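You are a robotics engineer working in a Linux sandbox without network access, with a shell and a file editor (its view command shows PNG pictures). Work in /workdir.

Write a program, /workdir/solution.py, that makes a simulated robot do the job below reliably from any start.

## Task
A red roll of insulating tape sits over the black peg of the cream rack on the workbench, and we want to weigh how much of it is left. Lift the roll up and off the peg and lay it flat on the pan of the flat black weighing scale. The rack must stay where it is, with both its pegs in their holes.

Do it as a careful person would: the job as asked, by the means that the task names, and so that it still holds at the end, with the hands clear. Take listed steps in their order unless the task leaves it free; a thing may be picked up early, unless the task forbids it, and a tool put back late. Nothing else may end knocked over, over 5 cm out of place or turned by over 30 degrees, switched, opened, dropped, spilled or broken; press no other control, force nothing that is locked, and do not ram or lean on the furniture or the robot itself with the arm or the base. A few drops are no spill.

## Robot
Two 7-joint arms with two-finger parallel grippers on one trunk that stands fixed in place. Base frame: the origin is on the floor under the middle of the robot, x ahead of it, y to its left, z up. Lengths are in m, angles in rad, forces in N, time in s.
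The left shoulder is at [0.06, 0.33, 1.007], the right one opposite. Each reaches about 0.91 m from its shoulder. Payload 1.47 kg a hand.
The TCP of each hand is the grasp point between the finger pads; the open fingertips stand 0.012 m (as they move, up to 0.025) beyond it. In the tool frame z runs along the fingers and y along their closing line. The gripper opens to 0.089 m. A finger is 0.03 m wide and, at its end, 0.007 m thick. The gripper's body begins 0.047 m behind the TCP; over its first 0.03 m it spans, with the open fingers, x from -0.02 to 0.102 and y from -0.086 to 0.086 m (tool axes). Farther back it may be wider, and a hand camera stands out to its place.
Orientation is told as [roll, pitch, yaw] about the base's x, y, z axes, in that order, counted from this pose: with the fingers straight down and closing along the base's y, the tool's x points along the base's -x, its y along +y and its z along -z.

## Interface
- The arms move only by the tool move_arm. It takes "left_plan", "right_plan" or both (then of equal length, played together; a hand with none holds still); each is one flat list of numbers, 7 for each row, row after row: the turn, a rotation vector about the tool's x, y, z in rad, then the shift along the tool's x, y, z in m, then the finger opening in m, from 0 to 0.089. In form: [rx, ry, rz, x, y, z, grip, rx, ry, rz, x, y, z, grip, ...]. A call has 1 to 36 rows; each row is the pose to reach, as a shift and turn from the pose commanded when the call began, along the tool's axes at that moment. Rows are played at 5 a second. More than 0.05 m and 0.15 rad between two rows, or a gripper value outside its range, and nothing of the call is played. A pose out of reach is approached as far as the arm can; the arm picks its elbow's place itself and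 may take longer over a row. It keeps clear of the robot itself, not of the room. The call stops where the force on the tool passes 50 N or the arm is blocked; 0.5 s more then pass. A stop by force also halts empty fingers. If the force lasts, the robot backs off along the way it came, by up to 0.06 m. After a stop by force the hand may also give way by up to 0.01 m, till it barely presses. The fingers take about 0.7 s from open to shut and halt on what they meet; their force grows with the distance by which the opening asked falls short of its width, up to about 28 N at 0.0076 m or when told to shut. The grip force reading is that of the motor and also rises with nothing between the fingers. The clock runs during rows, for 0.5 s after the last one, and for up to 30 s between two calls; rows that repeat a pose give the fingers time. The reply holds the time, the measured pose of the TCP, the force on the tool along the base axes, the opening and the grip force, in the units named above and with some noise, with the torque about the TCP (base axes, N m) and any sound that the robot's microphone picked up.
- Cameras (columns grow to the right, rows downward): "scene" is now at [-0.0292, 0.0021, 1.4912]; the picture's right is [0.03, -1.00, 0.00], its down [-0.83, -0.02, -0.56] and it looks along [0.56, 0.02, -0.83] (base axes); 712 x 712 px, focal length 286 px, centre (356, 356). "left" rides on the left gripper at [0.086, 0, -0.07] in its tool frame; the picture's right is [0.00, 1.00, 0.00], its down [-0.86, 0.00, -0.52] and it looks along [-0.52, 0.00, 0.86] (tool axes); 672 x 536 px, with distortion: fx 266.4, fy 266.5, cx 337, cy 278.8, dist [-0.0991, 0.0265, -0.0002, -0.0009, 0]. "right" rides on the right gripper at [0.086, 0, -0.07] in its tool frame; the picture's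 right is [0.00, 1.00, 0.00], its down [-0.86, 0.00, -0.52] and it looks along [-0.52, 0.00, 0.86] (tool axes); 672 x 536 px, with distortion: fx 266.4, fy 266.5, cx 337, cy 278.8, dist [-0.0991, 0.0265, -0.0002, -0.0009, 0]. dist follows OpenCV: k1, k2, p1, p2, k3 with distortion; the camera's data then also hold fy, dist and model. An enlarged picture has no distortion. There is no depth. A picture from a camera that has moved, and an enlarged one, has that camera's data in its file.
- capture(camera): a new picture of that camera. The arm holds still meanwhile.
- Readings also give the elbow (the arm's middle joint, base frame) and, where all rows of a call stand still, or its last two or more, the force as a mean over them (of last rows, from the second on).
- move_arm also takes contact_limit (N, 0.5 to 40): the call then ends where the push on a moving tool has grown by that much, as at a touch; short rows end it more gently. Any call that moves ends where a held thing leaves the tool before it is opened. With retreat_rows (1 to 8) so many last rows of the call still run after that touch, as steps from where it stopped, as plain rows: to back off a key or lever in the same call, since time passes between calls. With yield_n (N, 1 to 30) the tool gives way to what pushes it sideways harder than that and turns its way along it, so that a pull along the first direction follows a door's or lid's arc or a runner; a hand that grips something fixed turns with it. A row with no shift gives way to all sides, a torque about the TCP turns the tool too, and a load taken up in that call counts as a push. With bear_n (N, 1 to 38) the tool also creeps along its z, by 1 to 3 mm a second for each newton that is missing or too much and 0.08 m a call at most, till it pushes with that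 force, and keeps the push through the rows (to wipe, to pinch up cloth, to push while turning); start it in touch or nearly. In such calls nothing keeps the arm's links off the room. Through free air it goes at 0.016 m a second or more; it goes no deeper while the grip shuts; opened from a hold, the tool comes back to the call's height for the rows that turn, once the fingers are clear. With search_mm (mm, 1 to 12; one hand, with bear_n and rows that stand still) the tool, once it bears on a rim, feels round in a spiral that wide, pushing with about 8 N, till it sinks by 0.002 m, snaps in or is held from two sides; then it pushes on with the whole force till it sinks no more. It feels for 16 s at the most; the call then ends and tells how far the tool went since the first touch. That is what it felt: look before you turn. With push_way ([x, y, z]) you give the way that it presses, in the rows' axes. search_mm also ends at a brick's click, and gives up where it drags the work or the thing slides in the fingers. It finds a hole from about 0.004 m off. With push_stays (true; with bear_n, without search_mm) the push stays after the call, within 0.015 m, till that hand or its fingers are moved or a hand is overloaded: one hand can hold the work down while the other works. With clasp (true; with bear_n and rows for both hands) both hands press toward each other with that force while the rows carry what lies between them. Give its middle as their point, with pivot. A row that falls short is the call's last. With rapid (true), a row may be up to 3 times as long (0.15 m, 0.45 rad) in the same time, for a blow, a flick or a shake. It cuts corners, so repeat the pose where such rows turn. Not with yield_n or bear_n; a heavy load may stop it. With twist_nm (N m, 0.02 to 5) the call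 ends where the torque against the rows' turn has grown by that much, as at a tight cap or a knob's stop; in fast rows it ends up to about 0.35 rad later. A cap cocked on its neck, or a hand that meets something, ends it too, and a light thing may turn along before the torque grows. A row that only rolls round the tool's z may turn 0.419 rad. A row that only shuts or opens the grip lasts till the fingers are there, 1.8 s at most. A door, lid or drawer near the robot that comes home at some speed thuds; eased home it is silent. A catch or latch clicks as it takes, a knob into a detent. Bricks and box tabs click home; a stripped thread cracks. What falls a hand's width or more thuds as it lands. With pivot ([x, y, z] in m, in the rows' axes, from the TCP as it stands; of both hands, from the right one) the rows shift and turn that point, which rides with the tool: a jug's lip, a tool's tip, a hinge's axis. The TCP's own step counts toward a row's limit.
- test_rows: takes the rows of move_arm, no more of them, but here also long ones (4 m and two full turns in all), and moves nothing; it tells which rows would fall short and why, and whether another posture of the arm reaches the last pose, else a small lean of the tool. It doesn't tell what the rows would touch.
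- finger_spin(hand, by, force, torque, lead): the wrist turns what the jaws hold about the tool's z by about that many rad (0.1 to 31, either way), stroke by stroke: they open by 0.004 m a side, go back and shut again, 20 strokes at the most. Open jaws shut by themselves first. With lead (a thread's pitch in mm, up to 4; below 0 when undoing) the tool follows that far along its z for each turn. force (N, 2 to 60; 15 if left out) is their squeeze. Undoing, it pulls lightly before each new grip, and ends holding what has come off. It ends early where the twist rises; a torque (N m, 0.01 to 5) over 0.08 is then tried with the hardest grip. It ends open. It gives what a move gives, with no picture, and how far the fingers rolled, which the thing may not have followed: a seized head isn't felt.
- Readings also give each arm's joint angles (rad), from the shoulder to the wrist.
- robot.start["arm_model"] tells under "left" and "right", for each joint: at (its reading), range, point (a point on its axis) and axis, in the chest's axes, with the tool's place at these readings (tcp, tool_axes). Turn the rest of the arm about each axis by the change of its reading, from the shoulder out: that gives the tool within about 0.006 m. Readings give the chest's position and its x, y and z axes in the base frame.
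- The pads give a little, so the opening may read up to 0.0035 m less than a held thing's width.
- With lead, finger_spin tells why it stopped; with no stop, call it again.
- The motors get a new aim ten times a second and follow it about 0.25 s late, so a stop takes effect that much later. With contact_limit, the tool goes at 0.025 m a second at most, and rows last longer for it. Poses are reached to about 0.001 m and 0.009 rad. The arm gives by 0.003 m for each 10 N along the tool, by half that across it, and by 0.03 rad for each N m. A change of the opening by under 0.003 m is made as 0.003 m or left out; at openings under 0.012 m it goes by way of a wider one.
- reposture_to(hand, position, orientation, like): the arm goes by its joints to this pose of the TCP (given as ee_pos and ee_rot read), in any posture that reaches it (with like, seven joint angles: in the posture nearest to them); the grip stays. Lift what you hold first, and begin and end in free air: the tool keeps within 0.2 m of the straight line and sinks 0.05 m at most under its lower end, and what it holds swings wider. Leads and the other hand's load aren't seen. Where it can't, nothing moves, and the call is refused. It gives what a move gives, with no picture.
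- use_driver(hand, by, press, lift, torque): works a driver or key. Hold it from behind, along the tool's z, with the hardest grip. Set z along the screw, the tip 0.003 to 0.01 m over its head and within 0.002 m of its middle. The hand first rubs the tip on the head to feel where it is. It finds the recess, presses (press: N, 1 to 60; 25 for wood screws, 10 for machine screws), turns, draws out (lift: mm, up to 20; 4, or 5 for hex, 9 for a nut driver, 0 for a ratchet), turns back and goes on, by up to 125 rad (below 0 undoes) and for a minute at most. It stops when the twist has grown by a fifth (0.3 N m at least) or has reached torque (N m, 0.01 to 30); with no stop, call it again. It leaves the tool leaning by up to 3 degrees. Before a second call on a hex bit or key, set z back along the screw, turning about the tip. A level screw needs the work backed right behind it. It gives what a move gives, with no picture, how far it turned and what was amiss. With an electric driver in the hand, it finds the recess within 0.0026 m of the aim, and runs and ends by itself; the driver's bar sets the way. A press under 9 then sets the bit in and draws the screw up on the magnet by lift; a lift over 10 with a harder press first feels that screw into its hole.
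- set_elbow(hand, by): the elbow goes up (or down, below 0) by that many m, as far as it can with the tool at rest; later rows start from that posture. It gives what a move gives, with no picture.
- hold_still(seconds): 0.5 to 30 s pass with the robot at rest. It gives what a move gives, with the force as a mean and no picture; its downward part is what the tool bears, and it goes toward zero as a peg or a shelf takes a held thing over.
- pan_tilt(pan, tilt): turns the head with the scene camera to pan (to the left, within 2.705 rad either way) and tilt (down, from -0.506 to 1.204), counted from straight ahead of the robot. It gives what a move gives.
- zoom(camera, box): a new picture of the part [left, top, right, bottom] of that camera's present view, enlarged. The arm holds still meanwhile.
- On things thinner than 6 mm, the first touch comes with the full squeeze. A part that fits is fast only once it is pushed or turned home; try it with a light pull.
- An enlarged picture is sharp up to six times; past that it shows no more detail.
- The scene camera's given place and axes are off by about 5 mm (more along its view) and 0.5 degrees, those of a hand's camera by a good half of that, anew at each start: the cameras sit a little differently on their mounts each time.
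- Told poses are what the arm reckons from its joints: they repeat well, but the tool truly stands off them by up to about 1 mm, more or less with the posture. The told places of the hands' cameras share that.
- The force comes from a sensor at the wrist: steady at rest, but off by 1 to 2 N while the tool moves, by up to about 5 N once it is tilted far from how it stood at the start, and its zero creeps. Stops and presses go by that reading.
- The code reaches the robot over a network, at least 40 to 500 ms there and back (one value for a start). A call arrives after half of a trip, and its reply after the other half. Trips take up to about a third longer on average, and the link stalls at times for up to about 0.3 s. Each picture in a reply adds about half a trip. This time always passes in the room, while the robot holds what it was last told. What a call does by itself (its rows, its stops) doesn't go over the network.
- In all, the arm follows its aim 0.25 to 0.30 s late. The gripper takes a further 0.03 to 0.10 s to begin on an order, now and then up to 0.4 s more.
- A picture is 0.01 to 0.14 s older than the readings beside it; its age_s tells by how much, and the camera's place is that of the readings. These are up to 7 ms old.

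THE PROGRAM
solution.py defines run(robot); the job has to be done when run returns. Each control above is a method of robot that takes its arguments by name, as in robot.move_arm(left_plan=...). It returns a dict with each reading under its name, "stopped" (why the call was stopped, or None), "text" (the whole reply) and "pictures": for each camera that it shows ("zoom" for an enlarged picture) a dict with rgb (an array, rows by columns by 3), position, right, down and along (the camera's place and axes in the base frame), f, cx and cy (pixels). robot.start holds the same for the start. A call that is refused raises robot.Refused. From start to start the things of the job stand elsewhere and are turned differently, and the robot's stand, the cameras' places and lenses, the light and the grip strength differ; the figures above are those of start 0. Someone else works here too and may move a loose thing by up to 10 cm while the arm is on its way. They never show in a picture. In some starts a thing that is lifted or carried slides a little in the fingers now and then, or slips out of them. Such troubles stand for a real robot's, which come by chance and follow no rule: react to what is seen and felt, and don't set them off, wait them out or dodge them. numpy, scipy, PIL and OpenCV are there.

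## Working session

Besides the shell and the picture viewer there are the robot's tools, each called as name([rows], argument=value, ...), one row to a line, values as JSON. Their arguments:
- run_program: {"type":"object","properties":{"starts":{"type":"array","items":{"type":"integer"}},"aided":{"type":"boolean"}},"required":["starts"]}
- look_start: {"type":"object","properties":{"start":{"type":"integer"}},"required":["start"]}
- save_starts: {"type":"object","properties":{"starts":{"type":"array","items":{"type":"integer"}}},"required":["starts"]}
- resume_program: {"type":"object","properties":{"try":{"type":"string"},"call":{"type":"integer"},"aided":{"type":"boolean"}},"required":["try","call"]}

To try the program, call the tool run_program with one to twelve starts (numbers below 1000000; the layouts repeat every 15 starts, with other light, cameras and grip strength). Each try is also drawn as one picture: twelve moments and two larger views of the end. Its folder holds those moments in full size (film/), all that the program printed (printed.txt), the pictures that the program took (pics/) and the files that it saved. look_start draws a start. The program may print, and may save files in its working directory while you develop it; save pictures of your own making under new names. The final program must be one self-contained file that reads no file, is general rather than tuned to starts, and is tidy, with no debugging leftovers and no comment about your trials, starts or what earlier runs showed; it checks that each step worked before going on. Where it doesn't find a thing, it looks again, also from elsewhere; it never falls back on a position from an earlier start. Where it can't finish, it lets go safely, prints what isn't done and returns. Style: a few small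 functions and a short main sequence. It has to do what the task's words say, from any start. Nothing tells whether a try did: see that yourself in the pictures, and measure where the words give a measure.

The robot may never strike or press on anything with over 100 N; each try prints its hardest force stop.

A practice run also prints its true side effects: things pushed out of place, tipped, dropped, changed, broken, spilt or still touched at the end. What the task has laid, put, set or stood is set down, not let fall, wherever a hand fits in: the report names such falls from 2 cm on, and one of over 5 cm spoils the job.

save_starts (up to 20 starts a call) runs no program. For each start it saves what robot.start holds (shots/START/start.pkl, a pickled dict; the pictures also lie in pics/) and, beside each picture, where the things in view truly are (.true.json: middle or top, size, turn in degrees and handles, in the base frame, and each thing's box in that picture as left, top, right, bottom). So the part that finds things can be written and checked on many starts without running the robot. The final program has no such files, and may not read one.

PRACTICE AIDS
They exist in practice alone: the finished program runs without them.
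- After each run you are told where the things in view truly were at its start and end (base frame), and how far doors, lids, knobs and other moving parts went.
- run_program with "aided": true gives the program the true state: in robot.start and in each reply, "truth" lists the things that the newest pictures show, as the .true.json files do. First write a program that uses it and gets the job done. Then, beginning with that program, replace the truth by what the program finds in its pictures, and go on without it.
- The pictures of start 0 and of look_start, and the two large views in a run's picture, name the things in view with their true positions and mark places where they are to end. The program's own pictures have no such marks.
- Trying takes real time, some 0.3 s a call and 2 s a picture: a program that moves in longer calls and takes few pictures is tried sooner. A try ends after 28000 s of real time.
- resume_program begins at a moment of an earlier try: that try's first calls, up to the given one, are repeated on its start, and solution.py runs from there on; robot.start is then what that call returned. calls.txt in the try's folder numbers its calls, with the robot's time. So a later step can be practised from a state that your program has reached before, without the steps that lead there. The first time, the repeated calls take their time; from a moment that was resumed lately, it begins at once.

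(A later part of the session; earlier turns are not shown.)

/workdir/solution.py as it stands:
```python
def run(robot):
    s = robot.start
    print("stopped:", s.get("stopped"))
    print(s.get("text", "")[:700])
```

resume_program(try="015_start1026", call=16)

```text
start 1026: the program ran to its end; ended at 26 s after 0 calls; force stops 0; side effects: insulating tape roll was let fall 2 cm into its place; picture: runs/017_start1026/film.png
truly, at the start (base frame, m): insulating tape roll middle [0.69, -0.185, 0.831], turned -90.0 degrees; bench scale pan top [0.738, 0.055, 0.818], turned -90.0 degrees; bench scale tare button middle [0.634, 0.0, 0.819], slid to -0.0 (shut 0.0, open 0.002); bench scale middle [0.72, 0.055, 0.809], turned -90.0 degrees; dowel pin middle [0.69, -0.129, 0.831], turned -90.0 degrees
truly, at the end (base frame, m): insulating tape roll middle [0.689, -0.184, 0.831], turned -87.0 degrees; bench scale pan top [0.738, 0.055, 0.818], turned -90.0 degrees; dowel pin middle [0.69, -0.185, 0.831], turned -90.0 degrees; pin rack middle [0.69, -0.185, 0.811], turned -90.0 degrees; dowel pin middle [0.69, -0.129, 0.831], turned -90.0 degrees; insulating tape roll middle [0.72, -0.365, 0.809], turned -90.0 degrees; bench scale tare button middle [0.634, 0.0, 0.819], slid to -0.0 (shut 0.0, open 0.002); bench scale middle [0.72, 0.055, 0.809], turned -90.0 degrees; parts bin middle [0.982, -0.461, 0.838], turned -92.0 degrees; test block middle [1.112, -0.209, 0.843], turned -90.0 degrees; vise jaw middle [1.114, -0.254, 0.833], slid to 0.0616 (shut 0.0, open 0.097)
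truly, parts that move: bench scale tare button slides from 0 (shut) to 2 (open) mm: -0 at the start, -0 to -0 on the way, -0 at the end; vise release button slides from 0 (shut) to 6 (open) mm: -0 at the start, -0 to -0 on the way, -0 at the end; vise jaw slides from 0 (shut) to 97 (open) mm: 61.6 at the start, 61.6 to 61.6 on the way, 61.6 at the end
stopped: stopped in row 6 (right hand): the held thing left the tool; the commanded pose is now the measured one
time: 25.5
left_ee_pos: [0.3998, 0.4199, 1.08]
left_ee_rot: [0.004, 0.004, 3.138]
left_wrist_force: [0.2, -0.1, 0.2]
left_moment: [0.0, 0.02, -0.01]
left_finger_gap: 0.0887
left_gripper_force: 0.1
left_joint angles: [-0.066, -0.438, -0.152, 2.135, -0.061, 1.438, -0.199]
left_elbow: [-0.017, 0.3329, 1.2939]
right_ee_pos: [0.6884, -0.1844, 0.8918]
right_ee_rot: [-0.002, 0.349, -2.325]
right_wrist_force: [-0.1, 0.1, 0.2]
right_moment: [-0.02, 0.01, -0.02]
right_finger_gap: 0.045
right_gripper_force: 0.0
right_joint angles: [0.178, 0.478, 0.002, 1.714, 0.326, 0.693, -0.864]
right_elbow: [0.239, -0.298, 1.243]
right joints allow a turn about the tool's z of: [4.189, -2.967]
chest position: [-0.00
```

resume_program(try="012_start1005", call=16)

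```text
start 1005: the program ran to its end; ended at 28 s after 0 calls; force stops 0; side effects: none; picture: runs/018_start1005/film.png
truly, at the start (base frame, m): insulating tape roll middle [0.583, -0.08, 0.831], turned -90.0 degrees; bench scale pan top [0.631, 0.16, 0.818], turned -90.0 degrees; bench scale tare button middle [0.527, 0.105, 0.819], slid to -0.0 (shut 0.0, open 0.002); bench scale middle [0.613, 0.16, 0.809], turned -90.0 degrees; dowel pin middle [0.583, -0.024, 0.831], turned -90.0 degrees
truly, at the end (base frame, m): insulating tape roll middle [0.584, -0.079, 0.831], turned -90.0 degrees; bench scale pan top [0.631, 0.16, 0.818], turned -90.0 degrees; dowel pin middle [0.583, -0.08, 0.831], turned -90.0 degrees; dowel pin middle [0.583, -0.024, 0.831], turned -90.0 degrees; pin rack middle [0.583, -0.08, 0.811], turned -90.0 degrees; insulating tape roll middle [0.613, -0.26, 0.809], turned -90.0 degrees; bench scale tare button middle [0.527, 0.105, 0.819], slid to -0.0 (shut 0.0, open 0.002); bench scale middle [0.613, 0.16, 0.809], turned -90.0 degrees
truly, parts that move: bench scale tare button slides from 0 (shut) to 2 (open) mm: -0 at the start, -0 to -0 on the way, -0 at the end
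stopped: stopped in row 6 (left hand): the held thing left the tool; the commanded pose is now the measured one
time: 28.0
left_ee_pos: [0.5827, -0.078, 0.8958]
left_ee_rot: [0.0, 0.002, 2.48]
left_wrist_force: [-0.2, -0.1, 0.1]
left_moment: [0.01, -0.02, 0.0]
left_finger_gap: 0.0445
left_gripper_force: 0.1
left_joint angles: [0.492, 0.768, 0.279, 1.161, -0.204, 1.237, 0.101]
left_elbow: [0.2649, 0.2039, 1.183]
right_ee_pos: [0.3996, -0.4201, 1.0796]
right_ee_rot: [0.002, 0.002, -3.14]
right_wrist_force: [0.1, -0.2, 0.1]
right_moment: [0.03, 0.02, 0.0]
right_finger_gap: 0.0888
right_gripper_force: 0.0
right_joint angles: [-0.058, -0.438, -0.157, 2.136, -0.068, 1.438, -0.192]
right_elbow: [-0.018, -0.334, 1.294]
left joints allow a turn about the tool's z of: [3.316, -3.142]
chest position: [-0.0, 0.00
```

resume_program(try="012_start1011", call=16)

```text
start 1011: the program ran to its end; ended at 25 s after 0 calls; force stops 0; side effects: none; picture: runs/019_start1011/film.png
truly, at the start (base frame, m): insulating tape roll middle [0.69, -0.185, 0.831], turned -90.0 degrees; bench scale pan top [0.738, 0.055, 0.818], turned -90.0 degrees; bench scale tare button middle [0.634, 0.0, 0.819], slid to -0.0 (shut 0.0, open 0.002)
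truly, at the end (base frame, m): insulating tape roll middle [0.689, -0.184, 0.831], turned -90.0 degrees; bench scale pan top [0.738, 0.055, 0.818], turned -90.0 degrees; dowel pin middle [0.69, -0.185, 0.831], turned -90.0 degrees; pin rack middle [0.69, -0.185, 0.811], turned -90.0 degrees; dowel pin middle [0.69, -0.129, 0.831], turned -90.0 degrees; insulating tape roll middle [0.72, -0.365, 0.809], turned -90.0 degrees; bench scale tare button middle [0.634, 0.0, 0.819], slid to -0.0 (shut 0.0, open 0.002); bench scale middle [0.72, 0.055, 0.809], turned -90.0 degrees; parts bin middle [0.982, -0.461, 0.838], turned -92.0 degrees; test block middle [1.112, -0.209, 0.843], turned -90.0 degrees; vise jaw middle [1.114, -0.254, 0.833], slid to 0.0616 (shut 0.0, open 0.097)
truly, parts that move: bench scale tare button slides from 0 (shut) to 2 (open) mm: -0 at the start, -0 to -0 on the way, -0 at the end; vise release button slides from 0 (shut) to 6 (open) mm: -0 at the start, -0 to -0 on the way, -0 at the end; vise jaw slides from 0 (shut) to 97 (open) mm: 61.6 at the start, 61.6 to 61.6 on the way, 61.6 at the end
stopped: stopped in row 6 (right hand): the held thing left the tool; the commanded pose is now the measured one
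time: 24.5
left_ee_pos: [0.3997, 0.4202, 1.0797]
left_ee_rot: [0.004, 0.002, 3.137]
left_wrist_force: [-0.2, 0.1, 0.1]
left_moment: [-0.01, -0.03, 0.0]
left_finger_gap: 0.0888
left_gripper_force: 0.0
left_joint angles: [-0.047, -0.438, -0.169, 2.133, -0.068, 1.44, -0.195]
left_elbow: [-0.018, 0.3352, 1.2938]
right_ee_pos: [0.6857, -0.1909, 0.9006]
right_ee_rot: [-0.002, 0.436, -2.156]
right_wrist_force: [-1.3, -0.4, -1.0]
right_moment: [0.1, -0.22, -0.03]
right_finger_gap: 0.0444
right_gripper_force: 0.1
right_joint angles: [0.168, 0.456, -0.033, 1.73, 0.522, 0.726, -1.201]
right_elbow: [0.2339, -0.302, 1.2469]
right joints allow a turn about the tool's z of: [4.538, -2.793]
chest position:
```

resume_program(try="015_start1027", call=35)

```text
start 1027: the program ran to its end; ended at 62 s after 0 calls; force stops 0; side effects: none; picture: runs/020_start1027/film.png
truly, at the start (base frame, m): insulating tape roll middle [0.822, -0.18, 0.831], turned -90.0 degrees; bench scale pan top [0.87, 0.06, 0.818], turned -90.0 degrees
truly, at the end (base frame, m): insulating tape roll middle [0.752, -0.134, 0.809], turned -138.0 degrees; bench scale pan top [0.87, 0.06, 0.818], turned -90.0 degrees; pin rack middle [0.822, -0.18, 0.811], turned -90.0 degrees; bench scale tare button middle [0.766, 0.005, 0.819], slid to -0.0 (shut 0.0, open 0.002); bench scale middle [0.852, 0.06, 0.809], turned -90.0 degrees; insulating tape roll middle [0.852, -0.36, 0.809], turned -90.0 degrees; test block middle [0.795, 0.29, 0.834], turned -102.0 degrees; test block middle [1.112, -0.259, 0.843], turned -90.0 degrees
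truly, parts that move: bench scale tare button slides from 0 (shut) to 2 (open) mm: -0 at the start, -0 to -0 on the way, -0 at the end; vise release button slides from 0 (shut) to 6 (open) mm: -0 at the start, -0 to -0 on the way, -0 at the end; vise jaw slides from 0 (shut) to 97 (open) mm: 61.6 at the start, 61.6 to 61.6 on the way, 61.6 at the end; vise handle turns from 0 (shut) to 360 (open) degrees: 0 at the start, 0 to 0 on the way, 0 at the end
stopped: None
time: 61.7
left_ee_pos: [0.6839, -0.1234, 0.8329]
left_ee_rot: [-0.002, 0.7, 2.499]
left_wrist_force: [0.2, 0.5, 0.1]
left_moment: [-0.05, 0.03, 0.0]
left_finger_gap: 0.0451
left_gripper_force: 0.1
left_joint angles: [0.527, 0.866, 0.101, 1.484, -0.288, 0.101, 0.199]
left_elbow: [0.2792, 0.196, 1.1569]
right_ee_pos: [0.4, -0.42, 1.0799]
right_ee_rot: [-0.002, 0.0, 3.138]
right_wrist_force: [0.2, 0.0, 0.2]
right_moment: [-0.01, 0.03, 0.0]
right_finger_gap: 0.089
right_gripper_force: 0.0
right_joint angles: [-0.068, -0.435, -0.15, 2.133, -0.061, 1.44, -0.194]
right_elbow: [-0.017, -0.3332, 1.2949]
left joints allow a turn about the tool's z of: [3.84, -3.84]
chest position: [0.0002, -0.0, 1.00
```

```bash
cd /workdir && cp core.py solution.py && cmp solution.py runs/015_start1028/solution.py && echo restored && wc -l solution.py
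```

```text
restored
691 solution.py
```

run_program(starts=[1029,1030,1031,1032,1033,1034], aided=false)

```text
start 1029: the program ran to its end; ended at 39 s after 27 calls; force stops 0; side effects: none; picture: runs/021_start1029/film.png
truly, at the start (base frame, m): insulating tape roll middle [0.69, -0.079, 0.831], turned -90.0 degrees; bench scale pan top [0.738, 0.161, 0.818], turned -90.0 degrees; bench scale tare button middle [0.634, 0.106, 0.819], slid to -0.0 (shut 0.0, open 0.002); dowel pin middle [0.69, -0.079, 0.831], turned -90.0 degrees; pin rack middle [0.69, -0.079, 0.811], turned -90.0 degrees; dowel pin middle [0.69, -0.023, 0.831], turned -90.0 degrees; insulating tape roll middle [0.72, -0.259, 0.809], turned -90.0 degrees; bench scale middle [0.72, 0.161, 0.809], turned -90.0 degrees
truly, at the end (base frame, m): insulating tape roll middle [0.74, 0.158, 0.827], turned -55.0 degrees; bench scale pan top [0.738, 0.161, 0.818], turned -90.0 degrees; insulating tape roll middle [0.72, -0.259, 0.809], turned -90.0 degrees
truly, parts that move: bench scale tare button slides from 0 (shut) to 2 (open) mm: -0 at the start, -0 to -0 on the way, -0 at the end
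Done: the red roll lies flat on the pan of the scale.

start 1030: the program ran to its end; ended at 41 s after 27 calls; force stops 0; side effects: none; picture: runs/021_start1030/film.png
truly, at the start (base frame, m): insulating tape roll middle [0.562, -0.13, 0.831], turned -90.0 degrees; bench scale pan top [0.61, 0.11, 0.818], turned -90.0 degrees; dowel pin middle [0.562, -0.13, 0.831], turned -90.0 degrees; dowel pin middle [0.562, -0.074, 0.831], turned -90.0 degrees; bench scale tare button middle [0.506, 0.055, 0.819], slid to -0.0 (shut 0.0, open 0.002); pin rack middle [0.562, -0.13, 0.811], turned -90.0 degrees; bench scale middle [0.592, 0.11, 0.809], turned -90.0 degrees; insulating tape roll middle [0.592, -0.31, 0.809], turned -90.0 degrees
truly, at the end (base frame, m): insulating tape roll middle [0.611, 0.111, 0.827], turned -69.0 degrees; bench scale pan top [0.61, 0.11, 0.818], turned -90.0 degrees; insulating tape roll middle [0.592, -0.31, 0.809], turned -90.0 degrees; dowel pin middle [0.562, -0.13, 0.831], turned -90.0 degrees; pin rack middle [0.562, -0.13, 0.811], turned -90.0 degrees
truly, parts that move: bench scale tare button slides from 0 (shut) to 2 (open) mm: -0 at the start, -0 to -0 on the way, -0 at the end
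Done: the red roll lies flat on the pan of the scale.

start 1031: the program ran to its end; ended at 53 s after 30 calls; force stops 0; side effects: none; picture: runs/021_start1031/film.png
truly, at the start (base frame, m): insulating tape roll middle [0.74, -0.323, 0.831], turned -90.0 degrees; bench scale pan top [0.788, -0.083, 0.818], turned -90.0 degrees; dowel pin middle [0.74, -0.323, 0.831], turned -90.0 degrees; pin rack middle [0.74, -0.323, 0.811], turned -90.0 degrees; insulating tape roll middle [0.77, -0.503, 0.809], turned -90.0 degrees; dowel pin middle [0.74, -0.267, 0.831], turned -90.0 degrees; bench scale tare button middle [0.684, -0.138, 0.819], slid to -0.0 (shut 0.0, open 0.002); bench scale middle [0.77, -0.083, 0.809], turned -90.0 degrees
truly, at the end (base frame, m): insulating tape roll middle [0.791, -0.085, 0.827], turned -21.0 degrees; bench scale pan top [0.788, -0.083, 0.818], turned -90.0 degrees; dowel pin middle [0.74, -0.323, 0.831], turned -90.0 degrees; pin rack middle [0.74, -0.323, 0.811], turned -90.0 degrees; dowel pin middle [0.74, -0.267, 0.831], turned -90.0 degrees
truly, parts that move: bench scale tare button slides from 0 (shut) to 2 (open) mm: -0 at the start, -0 to -0 on the way, -0 at the end; vise release button slides from 0 (shut) to 6 (open) mm: -0 at the start, -0 to -0 on the way, -0 at the end; vise jaw slides from 0 (shut) to 97 (open) mm: 61.6 at the start, 61.6 to 61.6 on the way, 61.6 at the end; vise handle turns from 0 (shut) to 360 (open) degrees: 0 at the start, 0 to 0 on the way, 0 at the end
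Done: the red roll lies flat on the pan of the scale.

start 1032: the program ran to its end; ended at 42 s after 27 calls; force stops 0; side effects: none; picture: runs/021_start1032/film.png
truly, at the start (base frame, m): insulating tape roll middle [0.725, -0.08, 0.831], turned -90.0 degrees; bench scale pan top [0.773, 0.16, 0.818], turned -90.0 degrees; bench scale tare button middle [0.669, 0.105, 0.819], slid to -0.0 (shut 0.0, open 0.002); dowel pin middle [0.725, -0.08, 0.831], turned -90.0 degrees; pin rack middle [0.725, -0.08, 0.811], turned -90.0 degrees; dowel pin middle [0.725, -0.024, 0.831], turned -90.0 degrees; bench scale middle [0.755, 0.16, 0.809], turned -90.0 degrees; insulating tape roll middle [0.755, -0.26, 0.809], turned -90.0 degrees
truly, at the end (base frame, m): insulating tape roll middle [0.777, 0.165, 0.827], turned -41.0 degrees; bench scale pan top [0.773, 0.16, 0.818], turned -90.0 degrees
truly, parts that move: bench scale tare button slides from 0 (shut) to 2 (open) mm: -0 at the start, -0 to -0 on the way, -0 at the end; vise release button slides from 0 (shut) to 6 (open) mm: -0 at the start, -0 to -0 on the way, -0 at the end; vise jaw slides from 0 (shut) to 97 (open) mm: 61.6 at the start, 61.6 to 61.6 on the way, 61.6 at the end
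Done: the red roll lies flat on the pan of the scale.

start 1033: the program ran to its end; ended at 47 s after 27 calls; force stops 0; side effects: none; picture: runs/021_start1033/film.png
truly, at the start (base frame, m): insulating tape roll middle [0.518, -0.08, 0.831], turned -90.0 degrees; bench scale pan top [0.566, 0.16, 0.818], turned -90.0 degrees; bench scale tare button middle [0.462, 0.105, 0.819], slid to -0.0 (shut 0.0, open 0.002); bench scale middle [0.548, 0.16, 0.809], turned -90.0 degrees; dowel pin middle [0.518, -0.024, 0.831], turned -90.0 degrees; dowel pin middle [0.518, -0.08, 0.831], turned -90.0 degrees; pin rack middle [0.518, -0.08, 0.811], turned -90.0 degrees; insulating tape roll middle [0.548, -0.26, 0.809], turned -90.0 degrees
truly, at the end (base frame, m): insulating tape roll middle [0.565, 0.161, 0.827], turned -68.0 degrees; bench scale pan top [0.566, 0.16, 0.818], turned -90.0 degrees; insulating tape roll middle [0.548, -0.26, 0.809], turned -90.0 degrees; bench scale middle [0.548, 0.16, 0.809], turned -90.0 degrees; bench scale tare button middle [0.462, 0.105, 0.819], slid to -0.0 (shut 0.0, open 0.002); dowel pin middle [0.518, -0.08, 0.831], turned -90.0 degrees; pin rack middle [0.518, -0.08, 0.811], turned -90.0 degrees
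truly, parts that move: bench scale tare button slides from 0 (shut) to 2 (open) mm: -0 at the start, -0 to -0 on the way, -0 at the end
Done: the red roll lies flat on the pan of the scale.

start 1034: the program ran to its end; ended at 77 s after 49 calls; force stops 0; side effects: none; picture: runs/021_start1034/film.png
truly, at the start (base frame, m): insulating tape roll middle [0.813, -0.13, 0.831], turned -90.0 degrees; bench scale pan top [0.861, 0.11, 0.818], turned -90.0 degrees
truly, at the end (base frame, m): insulating tape roll middle [0.867, 0.111, 0.827], turned -116.0 degrees; bench scale pan top [0.861, 0.11, 0.818], turned -90.0 degrees
truly, parts that move: bench scale tare button slides from 0 (shut) to 2 (open) mm: -0 at the start, -0 to -0 on the way, -0 at the end; vise release button slides from 0 (shut) to 6 (open) mm: -0 at the start, -0 to -0 on the way, -0 at the end; vise jaw slides from 0 (shut) to 97 (open) mm: 61.6 at the start, 61.6 to 61.6 on the way, 61.6 at the end; vise handle turns from 0 (shut) to 360 (open) degrees: 0 at the start, 0 to 0 on the way, 0 at the end; sash lever turns from 0 (shut) to 80 (open) degrees: -0 at the start, -0 to -0 on the way, -0 at the end
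Done: the red roll lies flat on the pan of the scale.
```

```bash
cd /workdir && python3 - <<'E'
import glob
from PIL import Image, ImageDraw
S=400
out=Image.new("RGB",(3*S,2*S))
for i,s in enumerate(range(1029,1035)):
    p=sorted(glob.glob(f"runs/021_start{s}/pics/*_zoom.png"))[-1]
    im=Image.open(p).convert("RGB"); im.thumbnail((S,S))
    ImageDraw.Draw(im).text((3,3),str(s),fill=(0,0,255))
    out.paste(im,((i%3)*S,(i//3)*S))
out.save("ends_021.png")
E
cmp core.py solution.py && echo same; awk '{print $4}' runs/021_start1031/calls.txt | tr '\n' ' '; echo; awk '{print $4}' runs/021_start1034/calls.txt | tr '\n' ' '
```

```text
same
reposture_to reposture_to capture zoom move_arm move_arm capture zoom move_arm capture zoom move_arm move_arm move_arm move_arm move_arm move_arm move_arm move_arm move_arm capture move_arm move_arm move_arm move_arm move_arm move_arm reposture_to capture zoom 
reposture_to reposture_to capture zoom move_arm move_arm capture zoom move_arm move_arm move_arm move_arm move_arm move_arm move_arm move_arm move_arm move_arm move_arm move_arm move_arm move_arm move_arm reposture_to capture zoom move_arm move_arm capture zoom move_arm move_arm move_arm move_arm move_arm move_arm move_arm move_arm move_arm capture move_arm move_arm move_arm move_arm move_arm move_arm reposture_to capture zoom 
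```

View /workdir/ends_021.png

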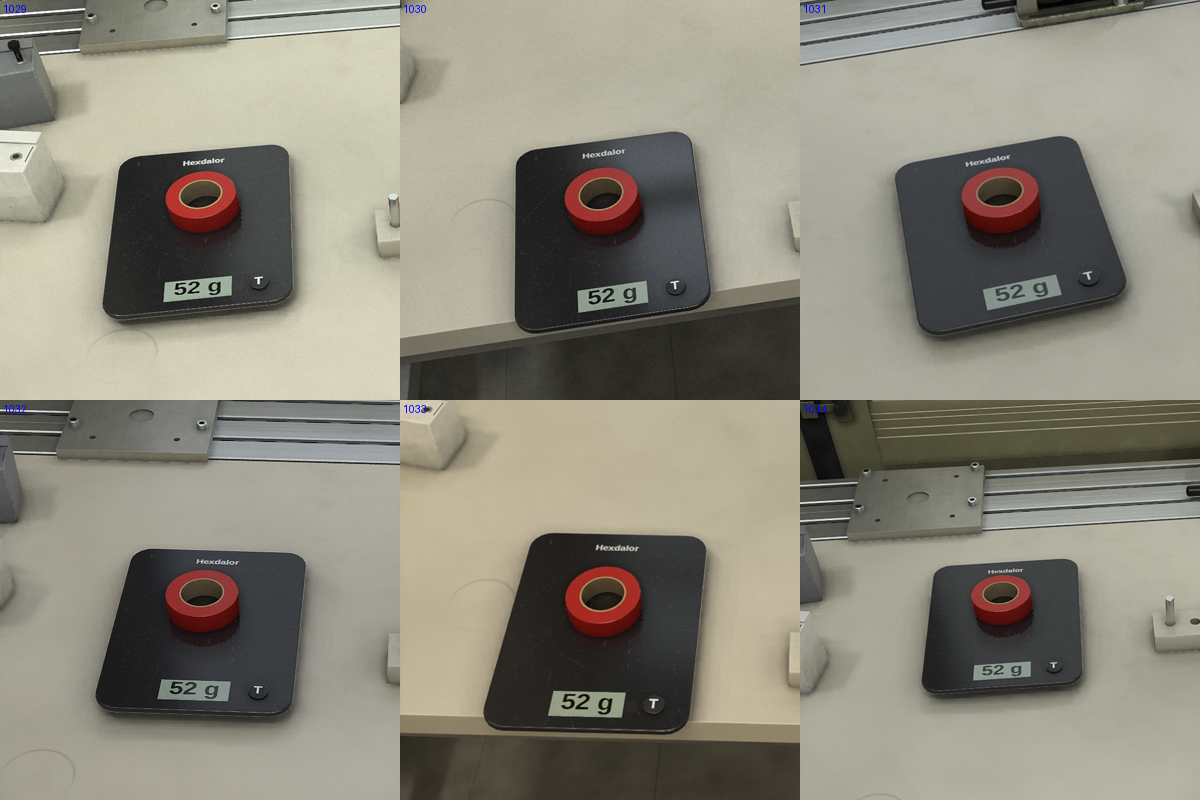

